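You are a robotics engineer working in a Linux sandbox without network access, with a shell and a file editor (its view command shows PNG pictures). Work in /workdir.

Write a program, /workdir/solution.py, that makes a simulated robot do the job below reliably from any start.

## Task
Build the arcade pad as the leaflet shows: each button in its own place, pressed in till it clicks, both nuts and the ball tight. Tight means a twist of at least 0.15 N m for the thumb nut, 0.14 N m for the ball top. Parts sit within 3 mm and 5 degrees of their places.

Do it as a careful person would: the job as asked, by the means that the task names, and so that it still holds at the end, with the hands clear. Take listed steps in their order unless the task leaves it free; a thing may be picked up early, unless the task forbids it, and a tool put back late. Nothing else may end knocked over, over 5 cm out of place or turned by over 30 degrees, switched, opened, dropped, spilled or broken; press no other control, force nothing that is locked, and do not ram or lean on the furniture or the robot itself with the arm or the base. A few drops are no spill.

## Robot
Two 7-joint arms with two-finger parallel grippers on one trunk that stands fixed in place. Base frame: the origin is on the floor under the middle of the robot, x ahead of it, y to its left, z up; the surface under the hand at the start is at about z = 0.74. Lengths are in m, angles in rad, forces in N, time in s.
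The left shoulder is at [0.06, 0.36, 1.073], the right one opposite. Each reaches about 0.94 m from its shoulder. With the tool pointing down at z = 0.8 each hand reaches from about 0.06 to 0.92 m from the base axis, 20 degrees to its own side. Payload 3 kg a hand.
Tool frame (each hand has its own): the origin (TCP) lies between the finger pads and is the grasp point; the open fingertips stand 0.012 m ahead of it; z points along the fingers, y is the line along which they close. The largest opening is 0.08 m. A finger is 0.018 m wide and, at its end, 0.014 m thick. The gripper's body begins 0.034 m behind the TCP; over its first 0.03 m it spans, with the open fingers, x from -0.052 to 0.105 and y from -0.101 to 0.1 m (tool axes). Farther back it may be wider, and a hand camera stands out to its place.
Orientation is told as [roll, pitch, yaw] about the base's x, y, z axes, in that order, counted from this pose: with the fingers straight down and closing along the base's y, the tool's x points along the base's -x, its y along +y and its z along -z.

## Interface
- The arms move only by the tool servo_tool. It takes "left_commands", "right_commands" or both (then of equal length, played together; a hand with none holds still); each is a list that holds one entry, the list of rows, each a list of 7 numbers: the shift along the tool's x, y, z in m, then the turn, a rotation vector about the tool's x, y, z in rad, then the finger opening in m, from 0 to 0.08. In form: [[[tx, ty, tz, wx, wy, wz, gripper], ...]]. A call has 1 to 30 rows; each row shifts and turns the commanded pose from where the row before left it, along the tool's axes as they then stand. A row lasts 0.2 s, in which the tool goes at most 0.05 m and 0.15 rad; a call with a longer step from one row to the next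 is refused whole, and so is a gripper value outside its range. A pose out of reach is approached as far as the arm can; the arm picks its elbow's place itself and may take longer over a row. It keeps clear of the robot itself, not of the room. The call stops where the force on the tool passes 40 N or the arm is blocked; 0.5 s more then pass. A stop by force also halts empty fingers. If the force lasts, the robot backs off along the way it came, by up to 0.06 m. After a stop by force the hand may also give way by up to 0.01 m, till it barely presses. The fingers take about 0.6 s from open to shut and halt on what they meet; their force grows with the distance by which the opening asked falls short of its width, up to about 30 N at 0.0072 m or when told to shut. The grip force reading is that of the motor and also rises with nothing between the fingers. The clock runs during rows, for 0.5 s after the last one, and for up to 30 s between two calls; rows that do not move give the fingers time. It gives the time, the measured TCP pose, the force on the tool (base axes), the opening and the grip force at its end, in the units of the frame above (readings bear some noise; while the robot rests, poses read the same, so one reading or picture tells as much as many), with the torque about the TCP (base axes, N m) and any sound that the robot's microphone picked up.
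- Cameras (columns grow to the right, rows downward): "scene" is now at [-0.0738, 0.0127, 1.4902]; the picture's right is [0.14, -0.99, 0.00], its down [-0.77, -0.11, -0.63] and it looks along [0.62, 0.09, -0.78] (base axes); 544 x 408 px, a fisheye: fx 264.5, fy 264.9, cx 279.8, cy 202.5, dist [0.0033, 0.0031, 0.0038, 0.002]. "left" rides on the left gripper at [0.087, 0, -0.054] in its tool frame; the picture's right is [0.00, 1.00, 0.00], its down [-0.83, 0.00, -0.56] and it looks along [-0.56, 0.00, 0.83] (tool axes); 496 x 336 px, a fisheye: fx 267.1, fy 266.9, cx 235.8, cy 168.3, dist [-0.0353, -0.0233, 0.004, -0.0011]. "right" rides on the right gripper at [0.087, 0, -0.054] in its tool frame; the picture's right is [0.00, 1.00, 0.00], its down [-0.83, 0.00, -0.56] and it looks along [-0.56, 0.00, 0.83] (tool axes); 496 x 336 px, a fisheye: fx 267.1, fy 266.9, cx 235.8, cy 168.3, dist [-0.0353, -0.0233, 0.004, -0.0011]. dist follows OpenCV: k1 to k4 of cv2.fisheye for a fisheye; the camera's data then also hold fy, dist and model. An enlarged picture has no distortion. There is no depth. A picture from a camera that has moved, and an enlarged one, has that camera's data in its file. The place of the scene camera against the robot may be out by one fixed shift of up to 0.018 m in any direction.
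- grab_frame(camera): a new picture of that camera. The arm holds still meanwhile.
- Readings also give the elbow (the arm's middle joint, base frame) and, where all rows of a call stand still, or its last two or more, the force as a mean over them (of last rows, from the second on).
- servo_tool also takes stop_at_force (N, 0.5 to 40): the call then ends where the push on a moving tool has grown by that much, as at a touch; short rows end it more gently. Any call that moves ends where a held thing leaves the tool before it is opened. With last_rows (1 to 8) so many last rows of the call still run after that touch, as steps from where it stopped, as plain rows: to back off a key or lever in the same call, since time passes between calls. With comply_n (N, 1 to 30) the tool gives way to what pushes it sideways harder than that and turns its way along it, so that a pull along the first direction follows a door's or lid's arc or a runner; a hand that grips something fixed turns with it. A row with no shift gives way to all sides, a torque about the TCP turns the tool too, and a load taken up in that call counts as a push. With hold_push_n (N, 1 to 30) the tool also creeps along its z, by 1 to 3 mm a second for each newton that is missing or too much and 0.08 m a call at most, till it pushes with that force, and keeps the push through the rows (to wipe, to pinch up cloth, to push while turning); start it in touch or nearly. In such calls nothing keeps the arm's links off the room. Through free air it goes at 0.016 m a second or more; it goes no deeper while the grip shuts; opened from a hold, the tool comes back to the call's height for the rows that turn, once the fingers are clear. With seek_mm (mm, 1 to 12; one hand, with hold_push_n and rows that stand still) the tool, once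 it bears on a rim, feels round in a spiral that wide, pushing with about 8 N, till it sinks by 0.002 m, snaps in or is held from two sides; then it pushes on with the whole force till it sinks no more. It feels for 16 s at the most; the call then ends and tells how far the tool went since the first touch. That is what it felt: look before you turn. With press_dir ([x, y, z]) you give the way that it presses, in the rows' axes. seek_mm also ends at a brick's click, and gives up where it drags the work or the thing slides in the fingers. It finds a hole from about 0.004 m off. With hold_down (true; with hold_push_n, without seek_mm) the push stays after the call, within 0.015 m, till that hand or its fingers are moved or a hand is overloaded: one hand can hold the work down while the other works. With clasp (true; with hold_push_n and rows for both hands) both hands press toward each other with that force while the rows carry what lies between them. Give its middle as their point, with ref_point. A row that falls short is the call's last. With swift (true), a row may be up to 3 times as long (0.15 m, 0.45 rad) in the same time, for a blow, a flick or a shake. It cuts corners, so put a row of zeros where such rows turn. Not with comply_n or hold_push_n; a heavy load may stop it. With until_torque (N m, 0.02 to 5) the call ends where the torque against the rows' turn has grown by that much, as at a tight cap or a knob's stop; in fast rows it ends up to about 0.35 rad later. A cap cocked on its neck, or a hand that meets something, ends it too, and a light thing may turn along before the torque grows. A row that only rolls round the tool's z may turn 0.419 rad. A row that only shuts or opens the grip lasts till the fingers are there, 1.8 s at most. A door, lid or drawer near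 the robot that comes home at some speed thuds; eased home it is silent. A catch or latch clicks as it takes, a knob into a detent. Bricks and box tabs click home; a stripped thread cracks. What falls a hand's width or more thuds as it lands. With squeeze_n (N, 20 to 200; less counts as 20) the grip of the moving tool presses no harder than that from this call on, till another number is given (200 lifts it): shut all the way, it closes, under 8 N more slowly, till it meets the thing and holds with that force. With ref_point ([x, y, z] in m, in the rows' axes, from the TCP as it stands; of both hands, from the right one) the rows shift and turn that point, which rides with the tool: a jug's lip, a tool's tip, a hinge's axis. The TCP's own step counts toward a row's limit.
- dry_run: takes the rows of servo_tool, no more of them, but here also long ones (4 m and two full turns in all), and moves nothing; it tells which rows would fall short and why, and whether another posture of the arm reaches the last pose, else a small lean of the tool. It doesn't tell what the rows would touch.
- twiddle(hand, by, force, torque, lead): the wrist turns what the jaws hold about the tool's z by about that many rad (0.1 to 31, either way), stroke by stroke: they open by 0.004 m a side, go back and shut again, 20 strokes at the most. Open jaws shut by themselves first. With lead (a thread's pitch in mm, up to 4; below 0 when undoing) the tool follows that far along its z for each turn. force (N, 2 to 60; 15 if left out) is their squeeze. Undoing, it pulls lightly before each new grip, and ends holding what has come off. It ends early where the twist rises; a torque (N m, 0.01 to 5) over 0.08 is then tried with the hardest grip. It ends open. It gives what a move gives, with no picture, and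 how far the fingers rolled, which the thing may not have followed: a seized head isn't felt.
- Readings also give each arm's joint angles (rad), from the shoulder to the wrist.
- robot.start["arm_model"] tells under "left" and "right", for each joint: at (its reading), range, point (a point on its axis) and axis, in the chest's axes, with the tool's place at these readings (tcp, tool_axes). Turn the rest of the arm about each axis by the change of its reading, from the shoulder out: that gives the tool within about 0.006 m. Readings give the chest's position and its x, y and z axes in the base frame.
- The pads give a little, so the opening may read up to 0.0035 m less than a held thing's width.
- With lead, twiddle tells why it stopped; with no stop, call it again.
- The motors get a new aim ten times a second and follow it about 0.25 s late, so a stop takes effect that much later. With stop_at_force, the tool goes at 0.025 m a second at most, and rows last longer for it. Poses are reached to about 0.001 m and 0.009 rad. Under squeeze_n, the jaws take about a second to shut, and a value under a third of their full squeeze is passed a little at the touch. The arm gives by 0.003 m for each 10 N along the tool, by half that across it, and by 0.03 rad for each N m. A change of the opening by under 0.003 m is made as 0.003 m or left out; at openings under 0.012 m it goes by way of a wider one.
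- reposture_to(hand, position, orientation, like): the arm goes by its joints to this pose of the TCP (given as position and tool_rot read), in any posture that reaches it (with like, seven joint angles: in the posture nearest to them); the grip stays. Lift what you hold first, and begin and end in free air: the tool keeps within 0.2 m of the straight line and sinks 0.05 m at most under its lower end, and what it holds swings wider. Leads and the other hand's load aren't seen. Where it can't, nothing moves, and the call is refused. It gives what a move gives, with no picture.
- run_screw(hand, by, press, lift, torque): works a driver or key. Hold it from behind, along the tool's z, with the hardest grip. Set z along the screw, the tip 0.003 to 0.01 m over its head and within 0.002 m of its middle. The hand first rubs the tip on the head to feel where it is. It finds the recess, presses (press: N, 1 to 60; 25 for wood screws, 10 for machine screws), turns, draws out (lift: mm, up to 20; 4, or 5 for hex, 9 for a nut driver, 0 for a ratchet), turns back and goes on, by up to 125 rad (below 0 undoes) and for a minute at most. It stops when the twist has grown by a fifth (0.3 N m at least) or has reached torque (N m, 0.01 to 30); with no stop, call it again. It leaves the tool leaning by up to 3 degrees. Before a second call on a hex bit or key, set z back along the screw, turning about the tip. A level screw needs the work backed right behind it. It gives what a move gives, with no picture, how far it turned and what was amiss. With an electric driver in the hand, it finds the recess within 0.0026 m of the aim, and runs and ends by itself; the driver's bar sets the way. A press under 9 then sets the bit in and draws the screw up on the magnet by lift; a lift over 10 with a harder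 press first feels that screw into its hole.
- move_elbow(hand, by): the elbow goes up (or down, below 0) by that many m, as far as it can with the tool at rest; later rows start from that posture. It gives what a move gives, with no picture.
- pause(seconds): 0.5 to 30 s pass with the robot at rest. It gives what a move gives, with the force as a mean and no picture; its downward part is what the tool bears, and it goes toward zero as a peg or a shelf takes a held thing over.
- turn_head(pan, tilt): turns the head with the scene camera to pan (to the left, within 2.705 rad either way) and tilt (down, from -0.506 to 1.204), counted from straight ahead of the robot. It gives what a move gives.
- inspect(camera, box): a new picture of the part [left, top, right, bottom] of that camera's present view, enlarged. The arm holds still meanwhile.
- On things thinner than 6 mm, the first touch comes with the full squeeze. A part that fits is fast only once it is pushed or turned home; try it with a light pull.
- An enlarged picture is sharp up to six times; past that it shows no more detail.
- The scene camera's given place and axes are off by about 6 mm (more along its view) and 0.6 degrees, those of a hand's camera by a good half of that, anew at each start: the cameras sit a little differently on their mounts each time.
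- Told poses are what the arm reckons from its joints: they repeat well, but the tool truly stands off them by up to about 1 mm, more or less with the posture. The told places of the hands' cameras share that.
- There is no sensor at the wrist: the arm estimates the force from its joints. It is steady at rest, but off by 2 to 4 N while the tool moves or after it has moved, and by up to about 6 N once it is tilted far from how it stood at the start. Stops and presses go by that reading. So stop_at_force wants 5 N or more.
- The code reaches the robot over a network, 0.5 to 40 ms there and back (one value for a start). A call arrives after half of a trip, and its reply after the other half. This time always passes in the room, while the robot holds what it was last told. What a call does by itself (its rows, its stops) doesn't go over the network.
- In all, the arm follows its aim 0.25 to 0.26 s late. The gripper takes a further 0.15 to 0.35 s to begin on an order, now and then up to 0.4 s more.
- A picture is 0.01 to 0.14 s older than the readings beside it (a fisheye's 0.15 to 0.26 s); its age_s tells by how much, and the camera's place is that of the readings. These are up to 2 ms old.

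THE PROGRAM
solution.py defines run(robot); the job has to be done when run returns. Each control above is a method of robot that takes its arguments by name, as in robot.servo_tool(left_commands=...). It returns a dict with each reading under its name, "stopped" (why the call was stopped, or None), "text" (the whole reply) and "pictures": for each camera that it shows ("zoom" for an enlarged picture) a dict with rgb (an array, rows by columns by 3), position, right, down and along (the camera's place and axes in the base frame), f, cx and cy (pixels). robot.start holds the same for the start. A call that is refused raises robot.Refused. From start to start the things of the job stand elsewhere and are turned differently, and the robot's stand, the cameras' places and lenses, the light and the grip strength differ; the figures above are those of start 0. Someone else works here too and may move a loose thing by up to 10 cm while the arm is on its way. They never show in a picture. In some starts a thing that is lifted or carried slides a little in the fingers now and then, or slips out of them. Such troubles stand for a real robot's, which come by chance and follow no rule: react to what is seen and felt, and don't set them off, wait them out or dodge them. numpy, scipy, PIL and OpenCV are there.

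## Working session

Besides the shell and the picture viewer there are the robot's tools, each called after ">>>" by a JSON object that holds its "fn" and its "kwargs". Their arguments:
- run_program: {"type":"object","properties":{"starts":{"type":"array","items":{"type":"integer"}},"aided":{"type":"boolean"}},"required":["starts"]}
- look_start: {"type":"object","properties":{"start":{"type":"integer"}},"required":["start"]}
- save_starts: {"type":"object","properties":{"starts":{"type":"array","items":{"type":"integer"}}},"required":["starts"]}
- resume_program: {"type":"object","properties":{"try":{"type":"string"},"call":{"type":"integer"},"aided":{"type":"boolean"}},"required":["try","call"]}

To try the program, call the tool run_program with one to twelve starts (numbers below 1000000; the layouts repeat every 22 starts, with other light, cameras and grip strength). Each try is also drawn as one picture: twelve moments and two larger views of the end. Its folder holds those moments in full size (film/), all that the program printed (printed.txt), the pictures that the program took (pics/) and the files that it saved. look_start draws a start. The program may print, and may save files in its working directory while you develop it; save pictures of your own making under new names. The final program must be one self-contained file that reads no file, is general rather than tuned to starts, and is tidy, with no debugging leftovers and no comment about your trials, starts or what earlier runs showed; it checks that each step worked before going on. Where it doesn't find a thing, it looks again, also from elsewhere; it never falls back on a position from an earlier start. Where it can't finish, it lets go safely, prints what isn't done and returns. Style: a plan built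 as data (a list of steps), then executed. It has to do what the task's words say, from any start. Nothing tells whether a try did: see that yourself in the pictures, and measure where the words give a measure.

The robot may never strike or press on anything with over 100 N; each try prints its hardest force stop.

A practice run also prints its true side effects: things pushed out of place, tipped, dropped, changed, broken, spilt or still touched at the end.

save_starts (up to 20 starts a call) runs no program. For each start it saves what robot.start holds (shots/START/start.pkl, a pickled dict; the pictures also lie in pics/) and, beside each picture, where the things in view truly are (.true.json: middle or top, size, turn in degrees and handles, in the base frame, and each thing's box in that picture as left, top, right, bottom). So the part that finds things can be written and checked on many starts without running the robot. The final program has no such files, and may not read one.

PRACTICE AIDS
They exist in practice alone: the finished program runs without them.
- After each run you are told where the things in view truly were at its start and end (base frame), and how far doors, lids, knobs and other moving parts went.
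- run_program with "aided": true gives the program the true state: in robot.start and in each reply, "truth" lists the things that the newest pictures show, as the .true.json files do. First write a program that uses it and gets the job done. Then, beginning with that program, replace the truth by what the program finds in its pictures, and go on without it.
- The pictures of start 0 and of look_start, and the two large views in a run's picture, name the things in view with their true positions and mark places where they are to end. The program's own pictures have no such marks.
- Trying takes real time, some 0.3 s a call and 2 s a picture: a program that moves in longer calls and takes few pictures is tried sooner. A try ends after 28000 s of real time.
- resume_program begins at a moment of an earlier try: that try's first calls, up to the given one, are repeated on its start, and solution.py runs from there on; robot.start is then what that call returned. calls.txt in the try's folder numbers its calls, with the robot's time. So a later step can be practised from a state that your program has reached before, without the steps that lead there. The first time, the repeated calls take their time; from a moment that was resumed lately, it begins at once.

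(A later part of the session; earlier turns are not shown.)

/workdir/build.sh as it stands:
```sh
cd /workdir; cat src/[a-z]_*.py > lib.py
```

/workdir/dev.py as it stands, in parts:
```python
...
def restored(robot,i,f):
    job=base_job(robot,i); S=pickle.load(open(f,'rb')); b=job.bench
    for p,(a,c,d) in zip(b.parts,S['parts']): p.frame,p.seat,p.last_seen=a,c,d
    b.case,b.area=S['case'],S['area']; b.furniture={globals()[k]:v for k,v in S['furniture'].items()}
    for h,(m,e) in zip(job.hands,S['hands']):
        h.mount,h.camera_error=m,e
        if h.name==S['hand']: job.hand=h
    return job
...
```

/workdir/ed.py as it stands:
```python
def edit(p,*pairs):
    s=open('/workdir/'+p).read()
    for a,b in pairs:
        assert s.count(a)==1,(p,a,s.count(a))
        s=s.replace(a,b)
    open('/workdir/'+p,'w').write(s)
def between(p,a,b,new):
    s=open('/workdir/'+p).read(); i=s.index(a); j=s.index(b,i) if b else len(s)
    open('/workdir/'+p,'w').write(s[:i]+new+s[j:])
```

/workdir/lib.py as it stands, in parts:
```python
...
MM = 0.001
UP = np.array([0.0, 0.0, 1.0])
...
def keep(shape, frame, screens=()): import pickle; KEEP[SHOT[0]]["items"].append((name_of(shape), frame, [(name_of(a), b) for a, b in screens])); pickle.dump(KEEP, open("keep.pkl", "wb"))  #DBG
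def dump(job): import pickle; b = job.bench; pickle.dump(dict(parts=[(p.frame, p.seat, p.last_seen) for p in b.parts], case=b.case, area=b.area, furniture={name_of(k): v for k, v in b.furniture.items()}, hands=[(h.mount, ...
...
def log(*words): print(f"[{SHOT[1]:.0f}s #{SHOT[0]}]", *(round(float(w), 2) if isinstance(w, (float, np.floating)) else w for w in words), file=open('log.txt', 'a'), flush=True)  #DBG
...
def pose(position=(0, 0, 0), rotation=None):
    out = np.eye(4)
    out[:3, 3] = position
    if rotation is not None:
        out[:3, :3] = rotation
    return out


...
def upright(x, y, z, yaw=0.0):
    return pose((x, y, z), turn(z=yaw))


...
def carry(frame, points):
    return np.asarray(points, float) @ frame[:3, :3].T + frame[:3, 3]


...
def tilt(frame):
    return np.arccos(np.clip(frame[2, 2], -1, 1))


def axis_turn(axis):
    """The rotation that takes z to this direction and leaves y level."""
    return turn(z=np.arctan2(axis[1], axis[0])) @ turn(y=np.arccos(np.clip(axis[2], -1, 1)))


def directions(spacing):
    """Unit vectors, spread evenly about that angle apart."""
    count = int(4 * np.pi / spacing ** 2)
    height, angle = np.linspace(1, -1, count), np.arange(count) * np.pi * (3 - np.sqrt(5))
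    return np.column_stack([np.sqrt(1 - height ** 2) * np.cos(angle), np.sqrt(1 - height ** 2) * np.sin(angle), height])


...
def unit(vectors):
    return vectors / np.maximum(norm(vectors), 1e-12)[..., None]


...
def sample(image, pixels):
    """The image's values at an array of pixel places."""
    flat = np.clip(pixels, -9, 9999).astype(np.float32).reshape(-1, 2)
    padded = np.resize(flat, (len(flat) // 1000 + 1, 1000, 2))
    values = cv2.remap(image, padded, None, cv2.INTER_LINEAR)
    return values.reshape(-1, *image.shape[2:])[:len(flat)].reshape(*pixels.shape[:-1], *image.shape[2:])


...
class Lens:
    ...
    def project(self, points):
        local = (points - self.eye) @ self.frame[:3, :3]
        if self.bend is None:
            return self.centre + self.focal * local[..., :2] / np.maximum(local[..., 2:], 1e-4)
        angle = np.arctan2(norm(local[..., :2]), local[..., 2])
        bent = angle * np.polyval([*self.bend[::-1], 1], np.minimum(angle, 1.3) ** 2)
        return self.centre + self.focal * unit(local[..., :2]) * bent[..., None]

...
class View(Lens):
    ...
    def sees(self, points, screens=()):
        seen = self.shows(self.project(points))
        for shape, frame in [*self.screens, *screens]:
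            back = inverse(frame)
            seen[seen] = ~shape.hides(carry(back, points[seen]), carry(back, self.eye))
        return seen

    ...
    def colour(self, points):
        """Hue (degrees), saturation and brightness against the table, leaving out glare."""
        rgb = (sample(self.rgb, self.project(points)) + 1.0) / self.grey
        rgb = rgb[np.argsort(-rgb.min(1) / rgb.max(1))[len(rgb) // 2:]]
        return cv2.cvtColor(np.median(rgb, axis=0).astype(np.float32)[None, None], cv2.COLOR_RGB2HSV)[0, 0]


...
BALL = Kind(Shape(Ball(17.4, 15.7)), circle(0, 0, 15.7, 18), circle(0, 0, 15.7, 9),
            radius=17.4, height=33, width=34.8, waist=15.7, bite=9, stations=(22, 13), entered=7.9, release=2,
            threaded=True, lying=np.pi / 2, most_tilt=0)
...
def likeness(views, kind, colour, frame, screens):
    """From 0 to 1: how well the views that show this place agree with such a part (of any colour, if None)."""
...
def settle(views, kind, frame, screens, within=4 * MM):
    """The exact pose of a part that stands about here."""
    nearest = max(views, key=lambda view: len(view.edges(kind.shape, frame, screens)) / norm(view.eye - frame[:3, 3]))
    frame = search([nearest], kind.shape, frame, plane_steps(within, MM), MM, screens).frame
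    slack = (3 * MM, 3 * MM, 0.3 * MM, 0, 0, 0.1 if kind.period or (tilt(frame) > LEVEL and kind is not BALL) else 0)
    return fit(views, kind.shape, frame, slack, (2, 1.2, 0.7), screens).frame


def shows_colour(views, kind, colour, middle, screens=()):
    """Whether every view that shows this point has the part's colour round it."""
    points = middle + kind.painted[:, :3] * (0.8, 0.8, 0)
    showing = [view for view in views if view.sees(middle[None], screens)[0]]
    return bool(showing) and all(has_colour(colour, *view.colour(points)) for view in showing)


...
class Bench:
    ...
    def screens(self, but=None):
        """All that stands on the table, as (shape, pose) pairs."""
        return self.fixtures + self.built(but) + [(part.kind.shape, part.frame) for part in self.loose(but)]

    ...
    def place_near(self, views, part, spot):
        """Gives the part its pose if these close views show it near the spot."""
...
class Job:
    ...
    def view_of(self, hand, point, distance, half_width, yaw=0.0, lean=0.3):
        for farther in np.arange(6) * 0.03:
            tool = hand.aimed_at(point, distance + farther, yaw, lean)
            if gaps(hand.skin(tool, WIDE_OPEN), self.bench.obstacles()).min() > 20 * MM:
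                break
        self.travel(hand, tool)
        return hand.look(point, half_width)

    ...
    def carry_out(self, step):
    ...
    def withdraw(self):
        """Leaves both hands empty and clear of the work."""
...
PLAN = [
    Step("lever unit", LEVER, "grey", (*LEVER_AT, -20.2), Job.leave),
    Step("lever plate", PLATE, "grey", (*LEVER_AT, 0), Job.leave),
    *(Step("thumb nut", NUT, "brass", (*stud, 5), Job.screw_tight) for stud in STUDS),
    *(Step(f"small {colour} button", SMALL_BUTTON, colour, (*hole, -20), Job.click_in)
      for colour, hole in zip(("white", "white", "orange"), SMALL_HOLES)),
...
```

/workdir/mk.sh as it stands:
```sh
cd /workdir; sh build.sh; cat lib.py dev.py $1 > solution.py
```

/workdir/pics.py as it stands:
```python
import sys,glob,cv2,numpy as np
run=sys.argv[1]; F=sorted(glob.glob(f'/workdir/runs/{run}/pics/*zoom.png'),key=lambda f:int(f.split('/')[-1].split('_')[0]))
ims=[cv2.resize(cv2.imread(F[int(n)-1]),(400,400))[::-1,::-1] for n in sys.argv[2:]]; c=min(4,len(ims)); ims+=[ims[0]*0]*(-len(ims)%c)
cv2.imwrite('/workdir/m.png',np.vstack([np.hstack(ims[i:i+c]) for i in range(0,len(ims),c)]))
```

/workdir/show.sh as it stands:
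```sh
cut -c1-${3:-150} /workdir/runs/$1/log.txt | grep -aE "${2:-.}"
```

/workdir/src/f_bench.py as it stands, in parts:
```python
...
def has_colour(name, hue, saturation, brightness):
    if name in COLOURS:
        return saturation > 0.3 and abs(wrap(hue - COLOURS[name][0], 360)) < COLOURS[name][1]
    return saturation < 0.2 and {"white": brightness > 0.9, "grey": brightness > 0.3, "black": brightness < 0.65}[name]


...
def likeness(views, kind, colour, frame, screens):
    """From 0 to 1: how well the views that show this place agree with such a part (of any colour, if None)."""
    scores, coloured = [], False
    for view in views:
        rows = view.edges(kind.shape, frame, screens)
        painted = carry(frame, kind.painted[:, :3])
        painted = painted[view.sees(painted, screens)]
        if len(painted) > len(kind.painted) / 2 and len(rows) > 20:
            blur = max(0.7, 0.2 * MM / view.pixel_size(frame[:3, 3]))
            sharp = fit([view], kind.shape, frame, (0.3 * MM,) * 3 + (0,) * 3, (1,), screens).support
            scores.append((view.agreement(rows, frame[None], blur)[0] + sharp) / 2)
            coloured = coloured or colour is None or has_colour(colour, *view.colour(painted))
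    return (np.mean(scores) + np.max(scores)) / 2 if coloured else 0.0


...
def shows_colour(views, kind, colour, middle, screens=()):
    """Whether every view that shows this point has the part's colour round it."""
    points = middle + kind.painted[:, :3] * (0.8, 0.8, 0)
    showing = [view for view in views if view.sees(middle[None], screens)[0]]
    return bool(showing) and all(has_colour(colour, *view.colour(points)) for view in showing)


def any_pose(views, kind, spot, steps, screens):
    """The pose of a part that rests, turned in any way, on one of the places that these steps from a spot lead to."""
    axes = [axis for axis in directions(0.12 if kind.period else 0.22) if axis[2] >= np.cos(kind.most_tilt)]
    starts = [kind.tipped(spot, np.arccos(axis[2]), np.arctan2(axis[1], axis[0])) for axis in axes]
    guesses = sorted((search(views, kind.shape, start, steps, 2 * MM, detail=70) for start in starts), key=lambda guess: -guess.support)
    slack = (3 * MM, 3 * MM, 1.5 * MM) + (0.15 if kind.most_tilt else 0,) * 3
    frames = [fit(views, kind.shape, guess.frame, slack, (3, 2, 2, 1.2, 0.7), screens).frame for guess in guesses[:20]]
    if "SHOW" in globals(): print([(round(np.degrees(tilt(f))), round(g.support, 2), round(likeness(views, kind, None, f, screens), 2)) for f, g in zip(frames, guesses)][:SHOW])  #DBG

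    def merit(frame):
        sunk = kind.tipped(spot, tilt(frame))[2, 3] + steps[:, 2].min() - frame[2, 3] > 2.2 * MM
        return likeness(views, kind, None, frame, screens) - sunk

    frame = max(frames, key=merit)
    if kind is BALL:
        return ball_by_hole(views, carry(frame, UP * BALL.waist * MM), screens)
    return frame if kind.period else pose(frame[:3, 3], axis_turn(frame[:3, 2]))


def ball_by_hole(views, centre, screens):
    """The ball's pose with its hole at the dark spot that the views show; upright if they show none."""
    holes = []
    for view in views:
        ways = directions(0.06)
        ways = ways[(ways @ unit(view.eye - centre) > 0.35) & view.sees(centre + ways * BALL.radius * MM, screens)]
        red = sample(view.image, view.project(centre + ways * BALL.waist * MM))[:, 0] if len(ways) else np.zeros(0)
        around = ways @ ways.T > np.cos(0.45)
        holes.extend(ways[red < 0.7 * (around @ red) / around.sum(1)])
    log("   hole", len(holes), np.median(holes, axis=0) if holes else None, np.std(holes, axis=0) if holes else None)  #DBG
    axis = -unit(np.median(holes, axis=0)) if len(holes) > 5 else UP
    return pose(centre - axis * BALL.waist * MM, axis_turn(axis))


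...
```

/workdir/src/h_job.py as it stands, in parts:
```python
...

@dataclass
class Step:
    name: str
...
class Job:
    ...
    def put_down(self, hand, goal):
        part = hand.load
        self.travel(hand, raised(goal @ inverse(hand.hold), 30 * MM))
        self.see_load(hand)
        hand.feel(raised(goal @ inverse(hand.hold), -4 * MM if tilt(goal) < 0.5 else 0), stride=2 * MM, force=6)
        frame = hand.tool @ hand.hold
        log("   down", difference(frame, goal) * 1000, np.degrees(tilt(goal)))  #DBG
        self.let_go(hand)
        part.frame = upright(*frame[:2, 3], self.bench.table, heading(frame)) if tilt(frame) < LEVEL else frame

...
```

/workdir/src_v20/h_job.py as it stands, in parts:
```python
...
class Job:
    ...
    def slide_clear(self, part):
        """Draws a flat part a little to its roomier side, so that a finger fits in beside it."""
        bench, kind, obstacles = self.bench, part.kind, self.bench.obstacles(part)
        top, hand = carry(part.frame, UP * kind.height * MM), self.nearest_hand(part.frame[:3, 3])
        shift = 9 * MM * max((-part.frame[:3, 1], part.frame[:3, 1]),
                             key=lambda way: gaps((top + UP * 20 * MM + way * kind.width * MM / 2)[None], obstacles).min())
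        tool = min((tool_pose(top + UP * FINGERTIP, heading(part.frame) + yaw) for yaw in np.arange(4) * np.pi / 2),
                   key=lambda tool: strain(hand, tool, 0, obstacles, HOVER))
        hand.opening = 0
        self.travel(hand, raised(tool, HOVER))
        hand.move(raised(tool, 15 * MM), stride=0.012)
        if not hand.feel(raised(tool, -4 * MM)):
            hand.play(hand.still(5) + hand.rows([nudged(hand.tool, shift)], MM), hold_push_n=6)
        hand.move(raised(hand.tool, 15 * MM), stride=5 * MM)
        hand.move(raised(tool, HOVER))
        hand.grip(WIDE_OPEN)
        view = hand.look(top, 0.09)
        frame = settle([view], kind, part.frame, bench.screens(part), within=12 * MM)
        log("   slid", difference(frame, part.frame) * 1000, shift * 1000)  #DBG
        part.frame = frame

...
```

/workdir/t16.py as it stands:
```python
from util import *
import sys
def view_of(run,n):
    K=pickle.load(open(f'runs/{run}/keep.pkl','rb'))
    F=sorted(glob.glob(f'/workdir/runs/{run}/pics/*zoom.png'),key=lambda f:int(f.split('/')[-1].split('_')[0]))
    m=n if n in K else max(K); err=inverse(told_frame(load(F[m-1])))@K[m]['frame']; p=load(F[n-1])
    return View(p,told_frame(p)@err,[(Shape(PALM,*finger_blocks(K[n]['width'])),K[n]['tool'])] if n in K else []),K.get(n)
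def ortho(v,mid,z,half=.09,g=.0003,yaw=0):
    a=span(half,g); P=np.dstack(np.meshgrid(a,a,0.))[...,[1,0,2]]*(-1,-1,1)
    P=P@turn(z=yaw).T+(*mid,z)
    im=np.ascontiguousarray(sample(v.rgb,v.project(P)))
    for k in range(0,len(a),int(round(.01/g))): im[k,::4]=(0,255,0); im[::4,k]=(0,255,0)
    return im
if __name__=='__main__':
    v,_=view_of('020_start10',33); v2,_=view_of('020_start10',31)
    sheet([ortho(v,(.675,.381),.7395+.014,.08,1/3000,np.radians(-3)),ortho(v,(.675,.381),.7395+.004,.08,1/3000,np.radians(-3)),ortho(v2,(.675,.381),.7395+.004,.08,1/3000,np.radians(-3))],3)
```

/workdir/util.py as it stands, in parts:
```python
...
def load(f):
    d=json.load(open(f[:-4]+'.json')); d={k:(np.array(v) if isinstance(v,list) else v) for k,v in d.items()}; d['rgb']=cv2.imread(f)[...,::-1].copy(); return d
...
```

```bash
cd /workdir && sh show.sh 024_start6 '=====|TROUBLE|FAILED|effort|examined|down|grip|slid|!!|short|gone|traces' 170
```

```text
[1980s #2]    traces shaft sleeve [[553.0, 260.0, 740.0]] [0.56 0.27 0.8 ]
[2000s #5]    examined shaft sleeve [553.31 260.46 739.84] [561.93 292.22 746.45] 90.02 74.29 0.95
[2000s #5] ===== lever unit
[2000s #5] lever unit left effort 0.19 lean 0.0 from [0.8  0.25] 
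[2027s #6]    grip 8.9 [ 0.1   0.03 -0.32 -0.12  2.    1.4 ]
[2048s #12] ===== lever plate
[2048s #12] lever plate left effort 6.52 lean 0.0 from [0.43 0.17] 
[2065s #13]    grip 55.1 [-0.6  -0.54  0.    6.04 -3.94  4.02]
[2073s #14]    slid? [-0.2   0.29  0.66  8.93 -0.7  -1.48] 0.85
[2085s #19] ===== thumb nut
[2085s #19] thumb nut left effort 8.59 lean -0.4 from [0.51 0.25] relay
[2129s #20]    grip 19.4 [ 0.36  0.41 -0.56  1.35 -7.08 -0.35]
[2142s #21]    down [ 0.41  0.73  0.21 -1.95 -1.54  1.77] 0.0
[2170s #24]    examined thumb nut [505.01 -37.87 739.84] [504.7  -37.98 739.81] 1.12 20.66 0.86
[2170s #24] thumb nut left effort 1.38 lean 0.0 from [ 0.5  -0.04] 
[2190s #24]    short right [-3.1  0.7 -1.6  0.  -3.  -3. ] [-0.49, -0.34, 0.077, 2.475, 0.03, 1.009, -0.436] []
[2197s #24]    short left [ 1.8   1.52 -1.96  6.16 -2.66 -2.73] [0.733, 0.529, 0.0, 2.039, 0.01, 0.572, 0.78] []
[2207s #25]    grip 20.0 [ 0.11 -0.29 -0.57 -7.36  6.62 -5.25]
[2377s #31]    !! left None the twist at the wrist rose to the torque asked for
[2393s #35] ===== thumb nut
[2393s #35] thumb nut right effort 15.69 lean 2.7 from [0.49 0.28] relay
[2431s #36]    grip 19.7 [ 0.05 -0.55 -0.01  1.31  2.39  6.55]
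[2447s #37]    down [ 0.53 -1.56 -0.22 -0.99 -0.72  4.29] 107.19
[2475s #40]    examined thumb nut [ 655.13 -350.13  739.84] [ 643.25 -340.88  750.2 ] 89.96 0.56 0.82
[2475s #40] thumb nut right effort 8.16 lean 1.1 from [ 0.64 -0.34] relay
[2512s #41]    grip 19.7 [-0.11  0.02 -0.68  0.01 -7.03  0.65]
[2526s #42]    down [ 0.93 -1.11  0.35 -4.86 -2.42  1.2 ] 11.46
[2558s #45]    examined thumb nut [ 655.51 -349.67  739.84] [ 653.13 -348.68  739.72] 1.17 -109.56 0.85
[2558s #45] thumb nut right effort 1.23 lean 0.0 from [ 0.65 -0.35] 
[2581s #46]    grip 19.7 [-0.67  0.31  0.18  0.13 -7.   -2.08]
[2758s #54]    !! right None the twist at the wrist rose to the torque asked for
[2773s #58] ===== small white button
[2773s #58] small white button right effort 1.32 lean 0.9 from [ 0.47 -0.27] relay
[2821s #59]    grip 25.9 [-0.2  -0.07 -0.3  -3.43  3.76  0.91]
[2837s #60]    down [-0.31 -1.06  1.28  3.35  0.88  0.85] 0.0
[2860s #63]    examined small white button [ 654.3  -359.66  739.84] [ 654.73 -358.86  739.86] 0.29 72.86 0.88
[2860s #63] small white button right effort 0.54 lean 0.0 from [ 0.65 -0.36] 
[2894s #64]    grip 25.7 [-0.27 -0.82 -0.13 -2.01  3.    0.08]
[2902s #65]    slid? [ -1.47   0.67  -0.11  -2.4  -23.46   0.03] 0.96
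[2920s #70]    !! right snap stopped in row 15 (right hand): the force on the tool changed by as much as was asked; the commanded pose now lies on the row's line, as far 
[2924s #72] ===== small white button
[2924s #72] small white button right effort 1.47 lean 0.9 from [ 0.67 -0.51] relay
[2950s #73]    grip 25.9 [-0.55 -0.01 -0.48 -2.16  1.52  5.77]
[2964s #74]    down [-1.15 -1.2   1.33 -3.71  0.84 -0.32] 0.0
[2986s #77]    examined small white button [ 653.46 -359.8   739.84] [ 652.38 -357.72  744.15] 0.98 145.74 0.61
[2986s #77] small white button right effort 0.56 lean 0.0 from [ 0.65 -0.36] 
[3022s #78]    grip 25.7 [ 0.04  0.08  0.23  0.01 -4.   -3.84]
[3026s #78]    !! right None stopped in row 4 (right hand): the held thing left the tool; the commanded pose is now the measured one
[3026s #78] TROUBLE the right hand stopped in row 4 (right hand): the held thing left the tool; the commanded pose is now the measured one
[3041s #80]    traces small white button [[634.0, -353.0, 740.0], [429.0, -302.0, 740.0], [456.0, -284.0, 740.0], [939.0, -146.0, 740.0], [565.0, -162.0, 740.0], [630.0, 
[3061s #83]    examined small white button [ 634.17 -352.51  739.84] [ 647.61 -358.08  751.13] 82.68 -176.13 0.82
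[3061s #83] small white button right effort 2.04 lean 1.0 from [ 0.65 -0.36] relay
[3107s #84]    grip 25.9 [-0.09  0.04 -0.08  1.72  1.21 -3.14]
[3121s #85]    down [-0.19 -1.51  1.26 -0.8   6.37 -3.74] 0.0
[3144s #88]    examined small white button [ 654.42 -360.11  739.84] [ 655.31 -359.76  740.3 ] 2.03 123.71 0.84
[3144s #88] small white button right effort 0.6 lean 0.0 from [ 0.66 -0.36] 
[3179s #89]    grip 25.4 [-0.59 -0.39 -0.09  2.    1.01  4.59]
[3204s #95]    !! right snap stopped in row 15 (right hand): the force on the tool changed by as much as was asked; the commanded pose now lies on the row's line, as far 
```

View /workdir/runs/024_start6/film.png

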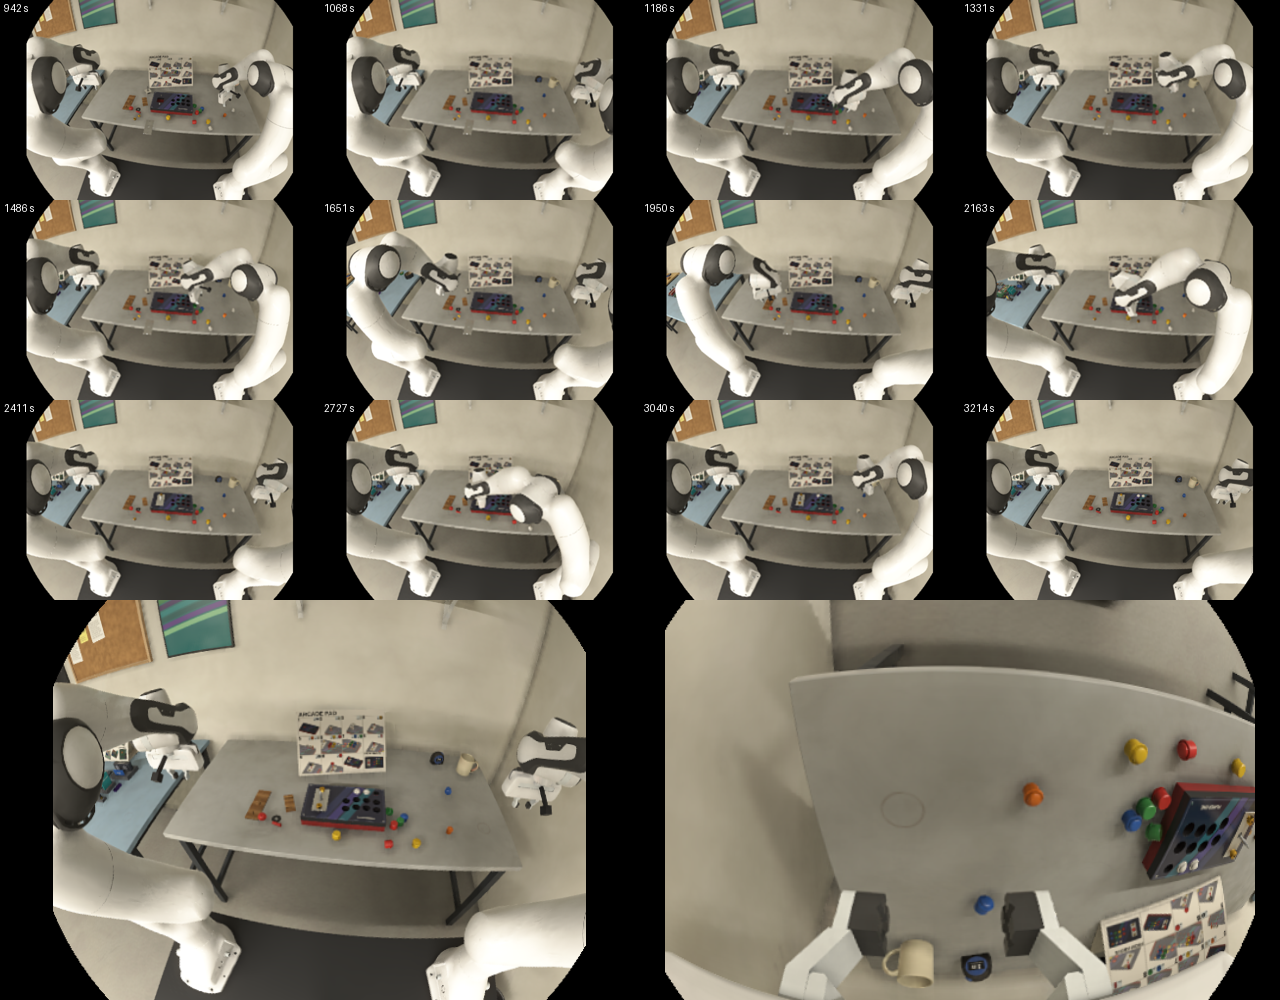

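```bash
cd /workdir && ls runs/024_start6/*.pkl && cat > t21.py <<'EOF'
from t16 import *
import lib,time
exec(open('dev.py').read())
class R: start=pickle.load(open('shots/6/start.pkl','rb'))
J=restored(R,6,'runs/024_start6/state_02924.pkl'); B=J.bench
p=B.parts[4] if B.parts[4].seat is None else B.parts[5]; p.frame=None
V=[view_of('024_start6',k)[0] for k in (75,76,77)]
lib.SHOW=20; lib.log=lambda *a: print(*a)
spot=upright(.65346,-.3598,B.table)
B.place_near(V,p,spot)
f=settle(V,p.kind,spot,B.screens(p),8*MM); print(f[:3,3],likeness(V,p.kind,p.colour,f,B.screens(p)), shows_colour(V,p.kind,p.colour,f[:3,3]+UP*.0137))
for v in V: print(v.colour(f[:3,3]+UP*.0137+p.kind.painted[:,:3]*(.8,.8,0)))
EOF
python3 t21.py; python3 pics.py 024_start6 75 76 77 78
```

```text
runs/024_start6/keep.pkl
runs/024_start6/state_01999.pkl
runs/024_start6/state_02048.pkl
runs/024_start6/state_02085.pkl
runs/024_start6/state_02392.pkl
runs/024_start6/state_02772.pkl
runs/024_start6/state_02923.pkl
runs/024_start6/state_03025.pkl
runs/024_start6/state_03214.pklTraceback (most recent call last):
  File "/workdir/t21.py", line 5, in <module>
    J=restored(R,6,'runs/024_start6/state_02924.pkl'); B=J.bench
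  File "<string>", line 9, in restored
FileNotFoundError: [Errno 2] No such file or directory: 'runs/024_start6/state_02924.pkl'
```

View /workdir/m.png

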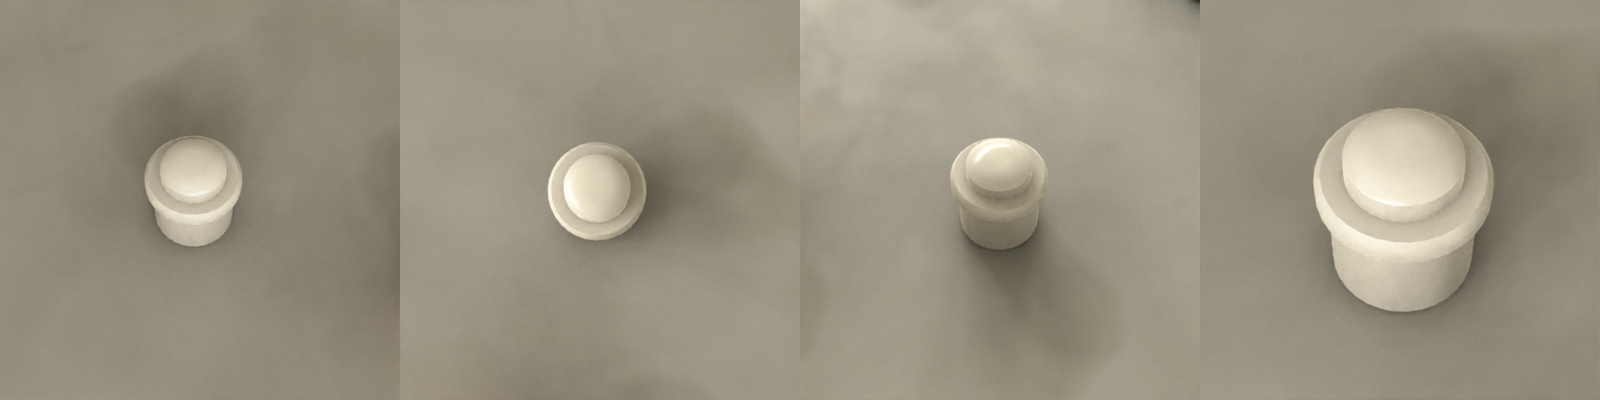

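```bash
cd /workdir && sed -i 's/state_02924/state_02923/' t21.py && python3 t21.py
```

```text
[(166, np.float64(0.93), np.float64(0.49)), (172, np.float64(0.89), np.float64(0.51)), (1, np.float64(0.85), np.float64(0.68)), (174, np.float64(0.84), np.float64(0.48)), (153, np.float64(0.84), np.float64(0.47)), (153, np.float64(0.84), np.float64(0.48)), (4, np.float64(0.84), np.float64(0.61)), (167, np.float64(0.83), np.float64(0.44)), (155, np.float64(0.83), np.float64(0.37)), (144, np.float64(0.83), np.float64(0.43)), (167, np.float64(0.83), np.float64(0.45)), (27, np.float64(0.8), np.float64(0.46)), (162, np.float64(0.8), np.float64(0.39)), (164, np.float64(0.8), np.float64(0.32)), (18, np.float64(0.8), np.float64(0.48)), (140, np.float64(0.79), np.float64(0.46)), (16, np.float64(0.79), np.float64(0.51)), (1, np.float64(0.78), np.float64(0.5)), (35, np.float64(0.77), np.float64(0.44)), (152, np.float64(0.76), np.float64(0.37))]Traceback (most recent call last):
  File "/workdir/t21.py", line 10, in <module>
    B.place_near(V,p,spot)
    ~~~~~~~~~~~~^^^^^^^^^^
  File "/workdir/lib.py", line 1073, in place_near
    keep(kind.shape, frame, screens)  #DBG
    ~~~~^^^^^^^^^^^^^^^^^^^^^^^^^^^^
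  File "/workdir/lib.py", line 21, in keep
    def keep(shape, frame, screens=()): import pickle; KEEP[SHOT[0]]["items"].append((name_of(shape), frame, [(name_of(a), b) for a, b in screens])); pickle.dump(KEEP, open("keep.pkl", "wb"))  #DBG
                                                       ~~~~^^^^^^^^^
KeyError: 0
```

```bash
cd /workdir && sed -i 's/lib.SHOW=20;/lib.keep=lambda *a: 0;/' t21.py && python3 t21.py
```

```text
   examined small white button [ 653.46  -359.8    739.843] [ 652.525 -357.993  743.629] 1.1158295916658376 127.92120300428057 0.6771028919148842
[ 0.654 -0.359  0.74 ] 0.9083429890194474 False
[253.06    0.023   1.602]
[31.949  0.029  1.297]
[38.902  0.103  0.849]
```

```bash
cd /workdir && python3 - <<'EOF'
from ed import *
edit('src/f_bench.py',
 ("""    return bool(showing) and all(has_colour(colour, *view.colour(points)) for view in showing)""",
  """    shaded = "grey" if colour == "white" else colour
    return bool(showing) and all(has_colour(shaded, *view.colour(points)) for view in showing)"""))
EOF
sh build.sh; python3 t21.py | head -2; tail -1 runs/024_start6/calls.txt; cat > e11.py <<'EOF'
def go(job,steps):
    for step in steps:
        log('=====',step.name)
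        try: job.carry_out(step)
        except Trouble as e:
            log('FAILED',e); job.withdraw()
    job.withdraw(); dump(job)
def run(robot):
    job=restored(robot,6,'/workdir/runs/024_start6/state_03214.pkl'); B=job.bench
    go(job,PLAN[7:9]+PLAN[11:13]+PLAN[15:])
EOF
sh mk.sh e11.py
```

```text
   examined small white button [ 653.46  -359.8    739.843] [ 654.063 -358.788  740.148] 0.18225215749555573 152.79054025099015 0.9118109727239275
[ 0.654 -0.359  0.74 ] 0.9083429890194474 True
1179 3214.5 s servo_tool
```

>>> {"fn": "resume_program", "kwargs": {"try": "024_start6", "call": 1179}}

```text
start 6: the program ran to its end; ended at 5531 s after 1016 calls; force stops 0; side effects: none; picture: runs/025_start6/film.png
truly, at the start (base frame, m): lever unit middle [0.804, 0.248, 0.774], turned 123.0 degrees; lever plate middle [0.682, 0.252, 0.756], turned -70.0 degrees; shaft sleeve middle [0.547, 0.31, 0.759], turned 87.0 degrees; dust washer middle [0.655, 0.382, 0.761], turned -93.0 degrees; thumb nut middle [0.544, 0.254, 0.748], turned 32.0 degrees; thumb nut middle [0.479, 0.321, 0.748], turned -177.0 degrees; ball top middle [0.828, 0.345, 0.756], turned 40.0 degrees; large red pushbutton middle [0.513, -0.119, 0.755], turned -13.0 degrees; large red pushbutton middle [0.534, -0.175, 0.755], turned -175.0 degrees; large yellow pushbutton middle [0.527, -0.011, 0.755], turned 56.0 degrees; large yellow pushbutton middle [0.511, -0.33, 0.755], turned -78.0 degrees; large green pushbutton middle [0.624, -0.277, 0.755], turned 154.0 degrees; large green pushbutton middle [0.679, -0.2, 0.755], turned 146.0 degrees; large blue pushbutton middle [0.874, -0.346, 0.755], turned 157.0 degrees; large blue pushbutton middle [0.78, -0.337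, 0.755], turned 104.0 degrees; small white pushbutton middle [0.541, -0.449, 0.755], turned 136.0 degrees
truly, at the end (base frame, m):
```

```bash
cd /workdir && sh show.sh 025_start6 '=====|TROUBLE|FAILED|effort|examined|down|slid |!!|gone|traces|hole' 140
```

```text
[3215s #0] ===== large red button
[3215s #0] large red button right effort 4.93 lean 1.1 from [ 0.5  -0.14] relay
[3273s #2]    down [ 0.27 -1.01 -0.49 -0.71 -2.04  4.04] 11.46
[3299s #5]    examined large red button [ 654.85 -359.58  739.84] [ 649.23 -358.29  739.64] 0.56 -1.95 0.96
[3299s #5] large red button right effort 0.48 lean 0.0 from [ 0.65 -0.36] 
[3359s #12]    !! right snap stopped in row 13 (right hand): the force on the tool changed by as much as was asked; the commanded pose now l
[3363s #14] ===== large red button
[3363s #14] large red button right effort 12.92 lean 2.6 from [ 0.59 -0.18] relay
[3400s #15] TROUBLE the large red button has been moved
[3419s #17]    traces large red button [[595.0, -176.0, 740.0], [632.0, -32.0, 791.0], [655.0, -6.0, 791.0], [676.0, -113.0, 791.0], [682.0,
[3439s #20]    examined large red button [ 594.85 -175.77  739.84] [ 595.84 -176.09  769.64] 176.41 -46.04 0.77
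[3439s #20] large red button right effort 14.21 lean 2.6 from [ 0.6  -0.18] relay
[3476s #21] TROUBLE the large red button has been moved
[3495s #23]    traces large red button [[595.0, -176.0, 740.0], [656.0, -2.0, 791.0], [730.0, -117.0, 791.0], [626.0, -35.0, 791.0], [676.0,
[3515s #26]    examined large red button [ 594.85 -175.77  739.84] [ 594.56 -175.5   769.55] 177.98 -169.77 0.79
[3515s #26] large red button right effort 12.87 lean 2.6 from [ 0.59 -0.18] relay
[3550s #27] TROUBLE the large red button has been moved
[3570s #29]    traces large red button [[593.0, -176.0, 740.0], [632.0, -32.0, 791.0], [676.0, -114.0, 791.0], [670.0, -35.0, 791.0], [623.0
[3590s #32]    examined large red button [ 593.35 -175.77  739.84] [ 594.21 -175.18  769.45] 177.07 165.03 0.79
[3590s #32] large red button right effort 13.0 lean 2.6 from [ 0.59 -0.18] relay
[3626s #33] TROUBLE the large red button has been moved
[3645s #35]    traces large red button [[595.0, -176.0, 740.0], [632.0, -32.0, 791.0], [655.0, -6.0, 791.0], [676.0, -114.0, 791.0], [626.0,
[3665s #38]    examined large red button [ 594.85 -175.77  739.84] [ 594.34 -175.44  769.6 ] 178.12 -169.04 0.79
[3665s #38] large red button right effort 12.91 lean 2.6 from [ 0.59 -0.18] relay
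[3700s #39] TROUBLE the large red button has been moved
[3719s #41]    traces large red button [[593.0, -176.0, 740.0], [632.0, -32.0, 791.0], [655.0, -6.0, 791.0], [676.0, -114.0, 791.0], [680.0,
[3740s #44]    examined large red button [ 593.35 -175.77  739.84] [ 595.76 -175.83  769.75] 176.86 -29.85 0.8
[3740s #44] large red button right effort 13.89 lean 2.6 from [ 0.6  -0.18] relay
[3776s #45] TROUBLE the large red button has been moved
[3776s #45] FAILED the large red button has been moved
[3783s #45] ===== large green button
[3783s #45] large green button right effort 11.67 lean -2.3 from [ 0.61 -0.2 ] relay
[3847s #47]    down [-0.32 -0.73  1.   -5.4  -4.95 -3.58] 101.05
[3872s #50]    examined large green button [ 654.31 -359.3   739.84] [ 679.13 -358.53  753.83] 82.72 -179.66 0.85
[3872s #50] large green button right effort 0.75 lean 0.9 from [ 0.68 -0.36] relay
[3933s #52]    down [-0.25 -0.16  1.22 -5.43 -1.6   2.58] 0.0
[3955s #55]    examined large green button [ 654.36 -358.76  739.84] [ 654.51 -357.9   739.64] 0.45 -61.33 0.94
[3955s #55] large green button right effort 0.48 lean 0.0 from [ 0.65 -0.36] 
[4014s #62]    !! right snap stopped in row 11 (right hand): the force on the tool changed by as much as was asked; the commanded pose now l
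[4017s #64] ===== large green button
[4057s #64]    slid [ 659.81 -150.22  767.3 ] [ 53.87 -79.7    0.  ]
[4087s #69]    traces large green button [[673.0, -173.0, 740.0]] [ 0.71 -0.23  0.77]
[4106s #72]    examined large green button [ 672.89 -172.65  739.84] [ 673.96 -172.32  769.54] 176.02 -90.68 0.74
[4106s #72] large green button right effort 11.98 lean 2.7 from [ 0.67 -0.17] relay
[4168s #74]    down [ 1.1  -1.4   0.69 -0.94 -5.41  4.33] 101.05
[4197s #77]    examined large green button [ 655.71 -309.93  739.84] [ 627.55 -309.24  753.94] 84.01 4.72 0.79
[4197s #77] large green button right effort 1.41 lean 1.0 from [ 0.63 -0.31] relay
[4246s #79]    down [-1.11 -0.63  0.74  3.07  1.14 -1.62] 0.0
[4269s #82]    examined large green button [ 653.49 -359.23  739.84] [ 653.45 -358.41  739.83] 0.33 -83.08 0.94
[4269s #82] large green button right effort 0.53 lean 0.0 from [ 0.65 -0.36] 
[4324s #89]    !! right snap stopped in row 13 (right hand): the force on the tool changed by as much as was asked; the commanded pose now l
[4328s #91] ===== shaft sleeve
[4328s #91] shaft sleeve right effort 8.11 lean 1.1 from [0.56 0.29] relay
[4368s #93]    down [ 0.83  0.1   0.23  1.88 -1.87 -6.12] 0.0
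[4389s #96]    examined shaft sleeve [ 655.44 -298.5   739.84] [ 654.17 -297.99  739.64] 0.34 51.18 0.99
[4389s #96] shaft sleeve right effort 1.38 lean 0.0 from [ 0.65 -0.3 ] 
[4444s #103] ===== dust washer
[4444s #103] dust washer left effort 6.75 lean 0.0 from [0.59 0.28] 
[4496s #110] ===== ball top
[4496s #110] ball top left effort 11.51 lean -2.1 from [0.57 0.34] relay
[4536s #112]    down [-0.84 -1.36  0.69 -3.28 -1.9  -2.4 ] 90.0
[4562s #115]    hole 67 [ 0.37 -0.18  0.91] [0.08 0.08 0.04]
[4562s #115]    examined ball top [654.17 310.48 739.84] [640.87 306.55 770.91] 155.82 -26.51 0.89
[4562s #115] ball top left effort 11.02 lean 2.2 from [0.64 0.31] relay
[4594s #117]    down [-0.69 -0.02  0.26 -5.5   3.61 -1.76] 98.59
[4615s #120]    hole 0 None None
[4615s #120]    examined ball top [654.31 311.79 739.84] [655.27 309.64 741.  ] 0.0 0.0 0.89
[4615s #120] ball top left effort 0.61 lean 0.0 from [0.66 0.31] 
[4675s #137] TROUBLE the ball top does not go in
[4690s #138]    down [ 0.72 -0.04  1.21 -3.59 -0.38 -1.35] 0.0
[4709s #141]    hole 9 [0.58 0.79 0.2 ] [0.04 0.03 0.05]
[4709s #141]    examined ball top [555.73 251.75 739.84] [546.86 278.28 759.75] 101.38 53.7 0.93
[4729s #143]    traces large red button [[593.0, -175.0, 740.0], [657.0, -2.0, 791.0], [728.0, -121.0, 791.0], [672.0, -35.0, 791.0], [624.0
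[4748s #146]    examined large red button [ 592.55 -174.65  739.84] [ 594.12 -175.05  769.49] 177.07 177.45 0.81
[4748s #146] ball top right effort 8.96 lean 1.7 from [0.55 0.28] relay
[4805s #148]    down [-0.36  0.65 -0.    3.02  1.42  1.87] 90.0
[4825s #151]    hole 24 [0.89 0.08 0.45] [0.03 0.06 0.06]
[4825s #151]    examined ball top [ 654.65 -357.58  739.84] [ 658.91 -353.82  763.82] 117.03 4.91 0.94
[4825s #151] ball top right effort 8.41 lean 1.9 from [ 0.66 -0.35] relay
[4857s #153]    down [ 0.17 -0.89 -0.11 -0.57  2.7  -1.29] 90.0
[4877s #156]    hole 56 [ 0.36 -0.23  0.9 ] [0.07 0.08 0.04]
[4877s #156]    examined ball top [ 655.18 -359.07  739.84] [ 639.81 -366.45  770.84] 154.56 -32.0 0.97
[4877s #156] ball top right effort 10.5 lean -2.0 from [ 0.64 -0.37] relay
[4913s #158]    down [ 0.27  0.16  0.06 -0.82 -4.01 -0.21] 90.0
[4940s #161]    hole 38 [ 0.28 -0.61  0.73] [0.07 0.05 0.04]
[4940s #161]    examined ball top [ 655.28 -358.03  739.84] [ 634.79 -379.47  768.18] 137.69 -65.63 0.96
[4940s #161] ball top right effort 10.39 lean 1.9 from [ 0.63 -0.38] relay
[4980s #163]    down [ 0.25  0.23  0.22  0.22 -2.25 -0.19] 90.0
[5001s #166]    hole 43 [0.34 0.59 0.73] [0.07 0.06 0.05]
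[5001s #166]    examined ball top [ 655.26 -307.97  739.84] [ 637.92 -285.66  767.97] 136.62 59.95 0.95
[5001s #166] ball top right effort 9.16 lean 2.1 from [ 0.64 -0.29] relay
[5031s #168]    down [ 0.5   0.7   0.26  3.82  1.94 -1.01] 90.0
[5051s #171]    hole 0 None None
[5051s #171]    examined ball top [ 655.5  -357.49  739.84] [ 652.64 -351.3   740.98] 0.0 0.0 0.93
[5051s #171] ball top right effort 0.64 lean 0.0 from [ 0.65 -0.35] 
[5116s #188] TROUBLE the ball top does not go in
[5130s #189]    down [-0.37  0.6   1.21  1.98  0.19 -1.22] 0.0
[5159s #192]    hole 1 [0.97 0.14 0.21] [0. 0. 0.]
[5159s #192]    examined ball top [494.64 172.4  739.84] [495.58 164.47 740.71] 0.0 0.0 0.94
[5159s #192] ball top left effort 0.57 lean 0.0 from [0.5  0.16] 
[5221s #209] TROUBLE the ball top does not go in
[5235s #210]    down [ 1.21 -0.02  0.76  1.79 -0.91  2.82] 0.0
[5255s #213]    hole 0 None None
[5255s #213]    examined ball top [556.21 251.78 739.84] [557.17 259.16 741.16] 0.0 0.0 0.91
[5255s #213] ball top left effort 0.51 lean 0.0 from [0.56 0.26] 
[5316s #230] TROUBLE the ball top does not go in
[5330s #231]    down [ 0.2  -0.23  1.03  5.65 -2.84  2.65] 0.0
[5349s #234]    hole 4 [0.96 0.18 0.22] [0.01 0.03 0.03]
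[5349s #234]    examined ball top [495.21 171.57 739.84] [495.09 171.68 740.96] 0.0 0.0 0.9
[5349s #234] ball top left effort 0.54 lean 0.0 from [0.5  0.17] 
[5412s #251] TROUBLE the ball top does not go in
[5426s #252]    down [ 0.16 -0.86  1.2  -4.43  2.32 -0.72] 0.0
[5446s #255]    hole 0 None None
[5446s #255]    examined ball top [555.17 250.94 739.84] [554.88 251.09 740.72] 0.0 0.0 0.92
[5446s #255] ball top left effort 0.57 lean 0.0 from [0.55 0.25] 
[5507s #272] TROUBLE the ball top does not go in
[5507s #272] FAILED the ball top does not go in
[5518s #273]    down [ 1.17  0.22  1.1  -5.4  -2.21  1.12] 0.0
```

```bash
cd /workdir && sh show.sh 025_start6 '#15\]|#46\]|#73\]' 140; python3 pics.py 025_start6 15 118 119 120
```

```text
[3400s #15]    pick [-0.6   0.15 -0.09 -0.    0.   -5.98] 0.0
[3400s #15] TROUBLE the large red button has been moved
[3818s #46]    pick [ 0.96 -0.67  0.05 -0.   -0.   22.36] 0.61
[3827s #46]    grip 28.1 [ 0.03 -0.1  -0.05  3.22  5.77  2.53]
[3841s #46]    elbow [ 0.35 -0.48  1.16] [ 0.36 -0.39  1.21] -0.03
[4142s #73]    pick [-0.06  0.95 -0.49 -0.    0.   89.78] 0.64
[4150s #73]    grip 28.1 [-0.09  0.51  0.2  -2.84 -1.98  1.3 ]
[4162s #73]    elbow [ 0.25 -0.58  1.22] [ 0.26 -0.51  1.28] -0.17
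```

View /workdir/m.png

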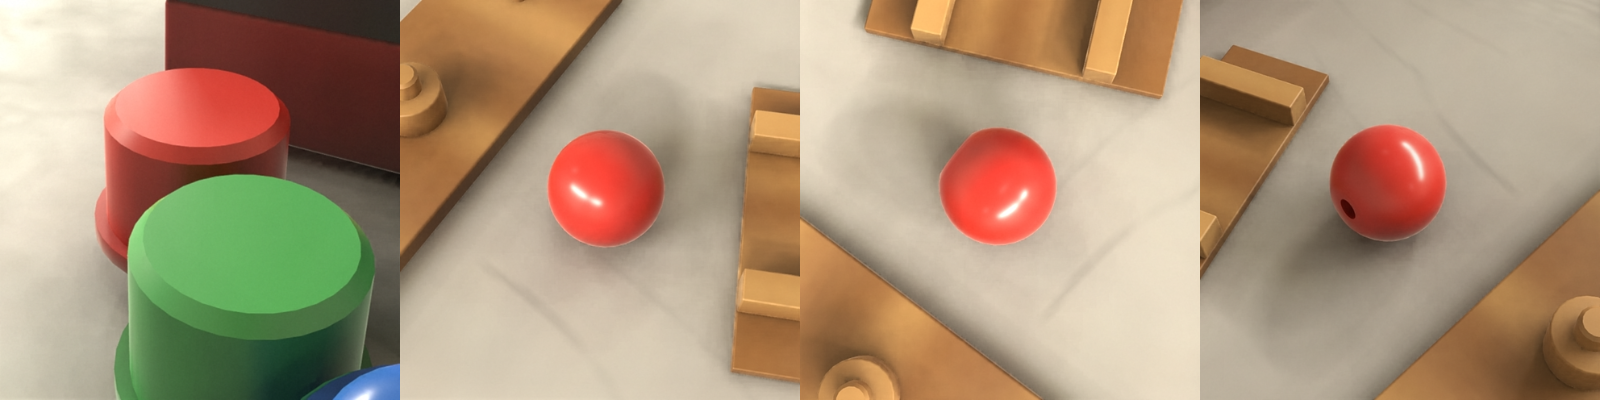

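```bash
cd /workdir && cat > t22.py <<'EOF'
from t16 import *
import lib
K=pickle.load(open('runs/025_start6/keep.pkl','rb'))
for n in (115,120,141,151,156,161,166,171,192,213,234,255):
    V=[view_of('025_start6',k)[0] for k in (n-2,n-1,n)]
    f=K[n]['items'][-1][1]; c=carry(f,UP*.0157); out=[]
    for view in V:
        ways = directions(0.06); d=ways @ unit(view.eye - c); ways=ways[d>0.25]; d=d[d>.25]
        red = sample(view.image, view.project(c + ways * BALL.waist * MM))[:, 0]
        around = ways @ ways.T > np.cos(0.45); r=red/((around @ red) / around.sum(1))
        near= ways@ways.T>np.cos(.12); rs=near@r/near.sum(1); i=rs.argmin()
        out.append(f'{rs[i]:.2f} d{d[i]:.2f} {ways[i].round(1)}')
    print(n,round((c[2]-.73984)*1000,1),out)
EOF
python3 t22.py
```

```text
115 16.7 ['0.59 d0.78 [ 0.3 -0.2  0.9]', '0.59 d0.90 [ 0.4 -0.1  0.9]', '0.61 d0.83 [ 0.4 -0.2  0.9]']
120 16.9 ['0.97 d0.30 [0.7 0.  0.7]', '0.97 d0.67 [ 0.6 -0.3  0.8]', '0.75 d0.53 [ 1.  -0.   0.2]']
141 16.8 ['0.97 d0.33 [ 0.1 -1.   0.1]', '0.91 d0.27 [0.5 0.9 0.2]', '0.68 d0.67 [0.5 0.8 0.2]']
151 16.8 ['0.96 d0.26 [0.8 0.2 0.6]', '0.68 d0.36 [0.9 0.1 0.4]', '0.65 d0.71 [0.9 0.1 0.5]']
156 16.8 ['0.60 d0.65 [ 0.3 -0.2  0.9]', '0.62 d0.95 [ 0.3 -0.2  0.9]', '0.61 d0.99 [ 0.4 -0.3  0.9]']
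161 16.7 ['0.69 d0.29 [ 0.3 -0.7  0.7]', '0.62 d0.80 [ 0.2 -0.6  0.8]', '0.65 d0.96 [ 0.3 -0.6  0.7]']
166 16.7 ['0.57 d0.69 [0.3 0.6 0.7]', '0.60 d0.61 [0.4 0.6 0.7]', '0.68 d0.50 [0.4 0.6 0.7]']
171 16.8 ['0.97 d0.27 [ 0.8 -0.   0.7]', '0.97 d0.27 [-0.2 -1.   0.1]', '0.76 d0.46 [1.  0.1 0.2]']
192 16.6 ['0.95 d0.27 [ 0.7 -0.1  0.7]', '0.96 d0.65 [ 0.6 -0.2  0.7]', '0.72 d0.65 [1.  0.2 0.1]']
213 17.0 ['0.97 d0.33 [ 0.1 -1.   0.2]', '0.98 d0.69 [ 0.6 -0.3  0.8]', '0.74 d0.55 [ 1.  -0.1  0.1]']
234 16.8 ['0.95 d0.27 [ 0.7 -0.2  0.7]', '0.97 d0.66 [ 0.6 -0.2  0.7]', '0.71 d0.69 [1.  0.2 0.2]']
255 16.6 ['0.96 d0.26 [ 0.1 -1.   0.1]', '0.97 d0.57 [ 0.6 -0.4  0.7]', '0.75 d0.54 [ 1.  -0.1  0.1]']
```

```bash
cd /workdir && python3 - <<'EOF'
from ed import *
between('src/f_bench.py','def ball_by_hole','@dataclass\nclass Bench','''def ball_by_hole(views, centre, surface, screens):
    """The ball's pose with its hole at the dark spot that the views show, or else on the side that they do not show."""
    spots = [(np.inf, None)]
    for view in views:
        ways = directions(0.06)
        ways = ways[(ways @ unit(view.eye - centre) > 0.3) & view.sees(centre + ways * BALL.radius * MM, screens)]
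        if len(ways):
            red = sample(view.image, view.project(centre + ways * BALL.waist * MM))[:, 0]
            near, around = (np.average(np.tile(red, (len(ways), 1)), 1, ways @ ways.T > np.cos(angle)) for angle in (0.12, 0.45))
            spots.append(((near / around).min(), ways[(near / around).argmin()]))
    darkness, hole = min(spots, key=lambda spot: spot[0])
    log("   hole", darkness, hole, (centre[2] - surface) * 1000)  #DBG
    if darkness > 0.84:
        on_its_flat = centre[2] - surface < (BALL.waist + 0.5) * MM
        unseen = unit(sum(unit(centre - view.eye) for view in views) * (1, 1, 0))
        hole = -UP if on_its_flat else unit(unseen - 0.7 * UP)
    return pose(centre + hole * BALL.waist * MM, axis_turn(-hole))


''')
edit('src/f_bench.py',
 ("return ball_by_hole(views, carry(frame, UP * BALL.waist * MM), screens)","return ball_by_hole(views, carry(frame, UP * BALL.waist * MM), spot[2, 3], screens)"),
 ("        if len(painted) > len(kind.painted) / 2 and len(rows) > 20:","        if len(rows) > 20 and (colour is None or len(painted) > len(kind.painted) / 2):"))
edit('src/h_job.py',("-4 * MM if tilt(goal) < 0.5 else 0)","-4 * MM)"))
EOF
sh build.sh; grep -n "" runs/025_start6/calls.txt | awk '$2>4496 && c++<2' | head -3; ls runs/025_start6/*.pkl | tr '\n' ' '
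```

```text
1609:1609 4496.3 s servo_tool
1610:1610 4496.3 s inspect
runs/025_start6/keep.pkl runs/025_start6/state_03215.pkl runs/025_start6/state_03363.pkl runs/025_start6/state_03400.pkl runs/025_start6/state_03475.pkl runs/025_start6/state_03550.pkl runs/025_start6/state_03625.pkl runs/025_start6/state_03700.pkl runs/025_start6/state_03782.pkl runs/025_start6/state_04017.pkl runs/025_start6/state_04328.pkl runs/025_start6/state_04443.pkl runs/025_start6/state_04496.pkl runs/025_start6/state_04675.pkl runs/025_start6/state_05115.pkl runs/025_start6/state_05221.pkl runs/025_start6/state_05316.pkl runs/025_start6/state_05412.pkl runs/025_start6/state_05531.pkl 
```

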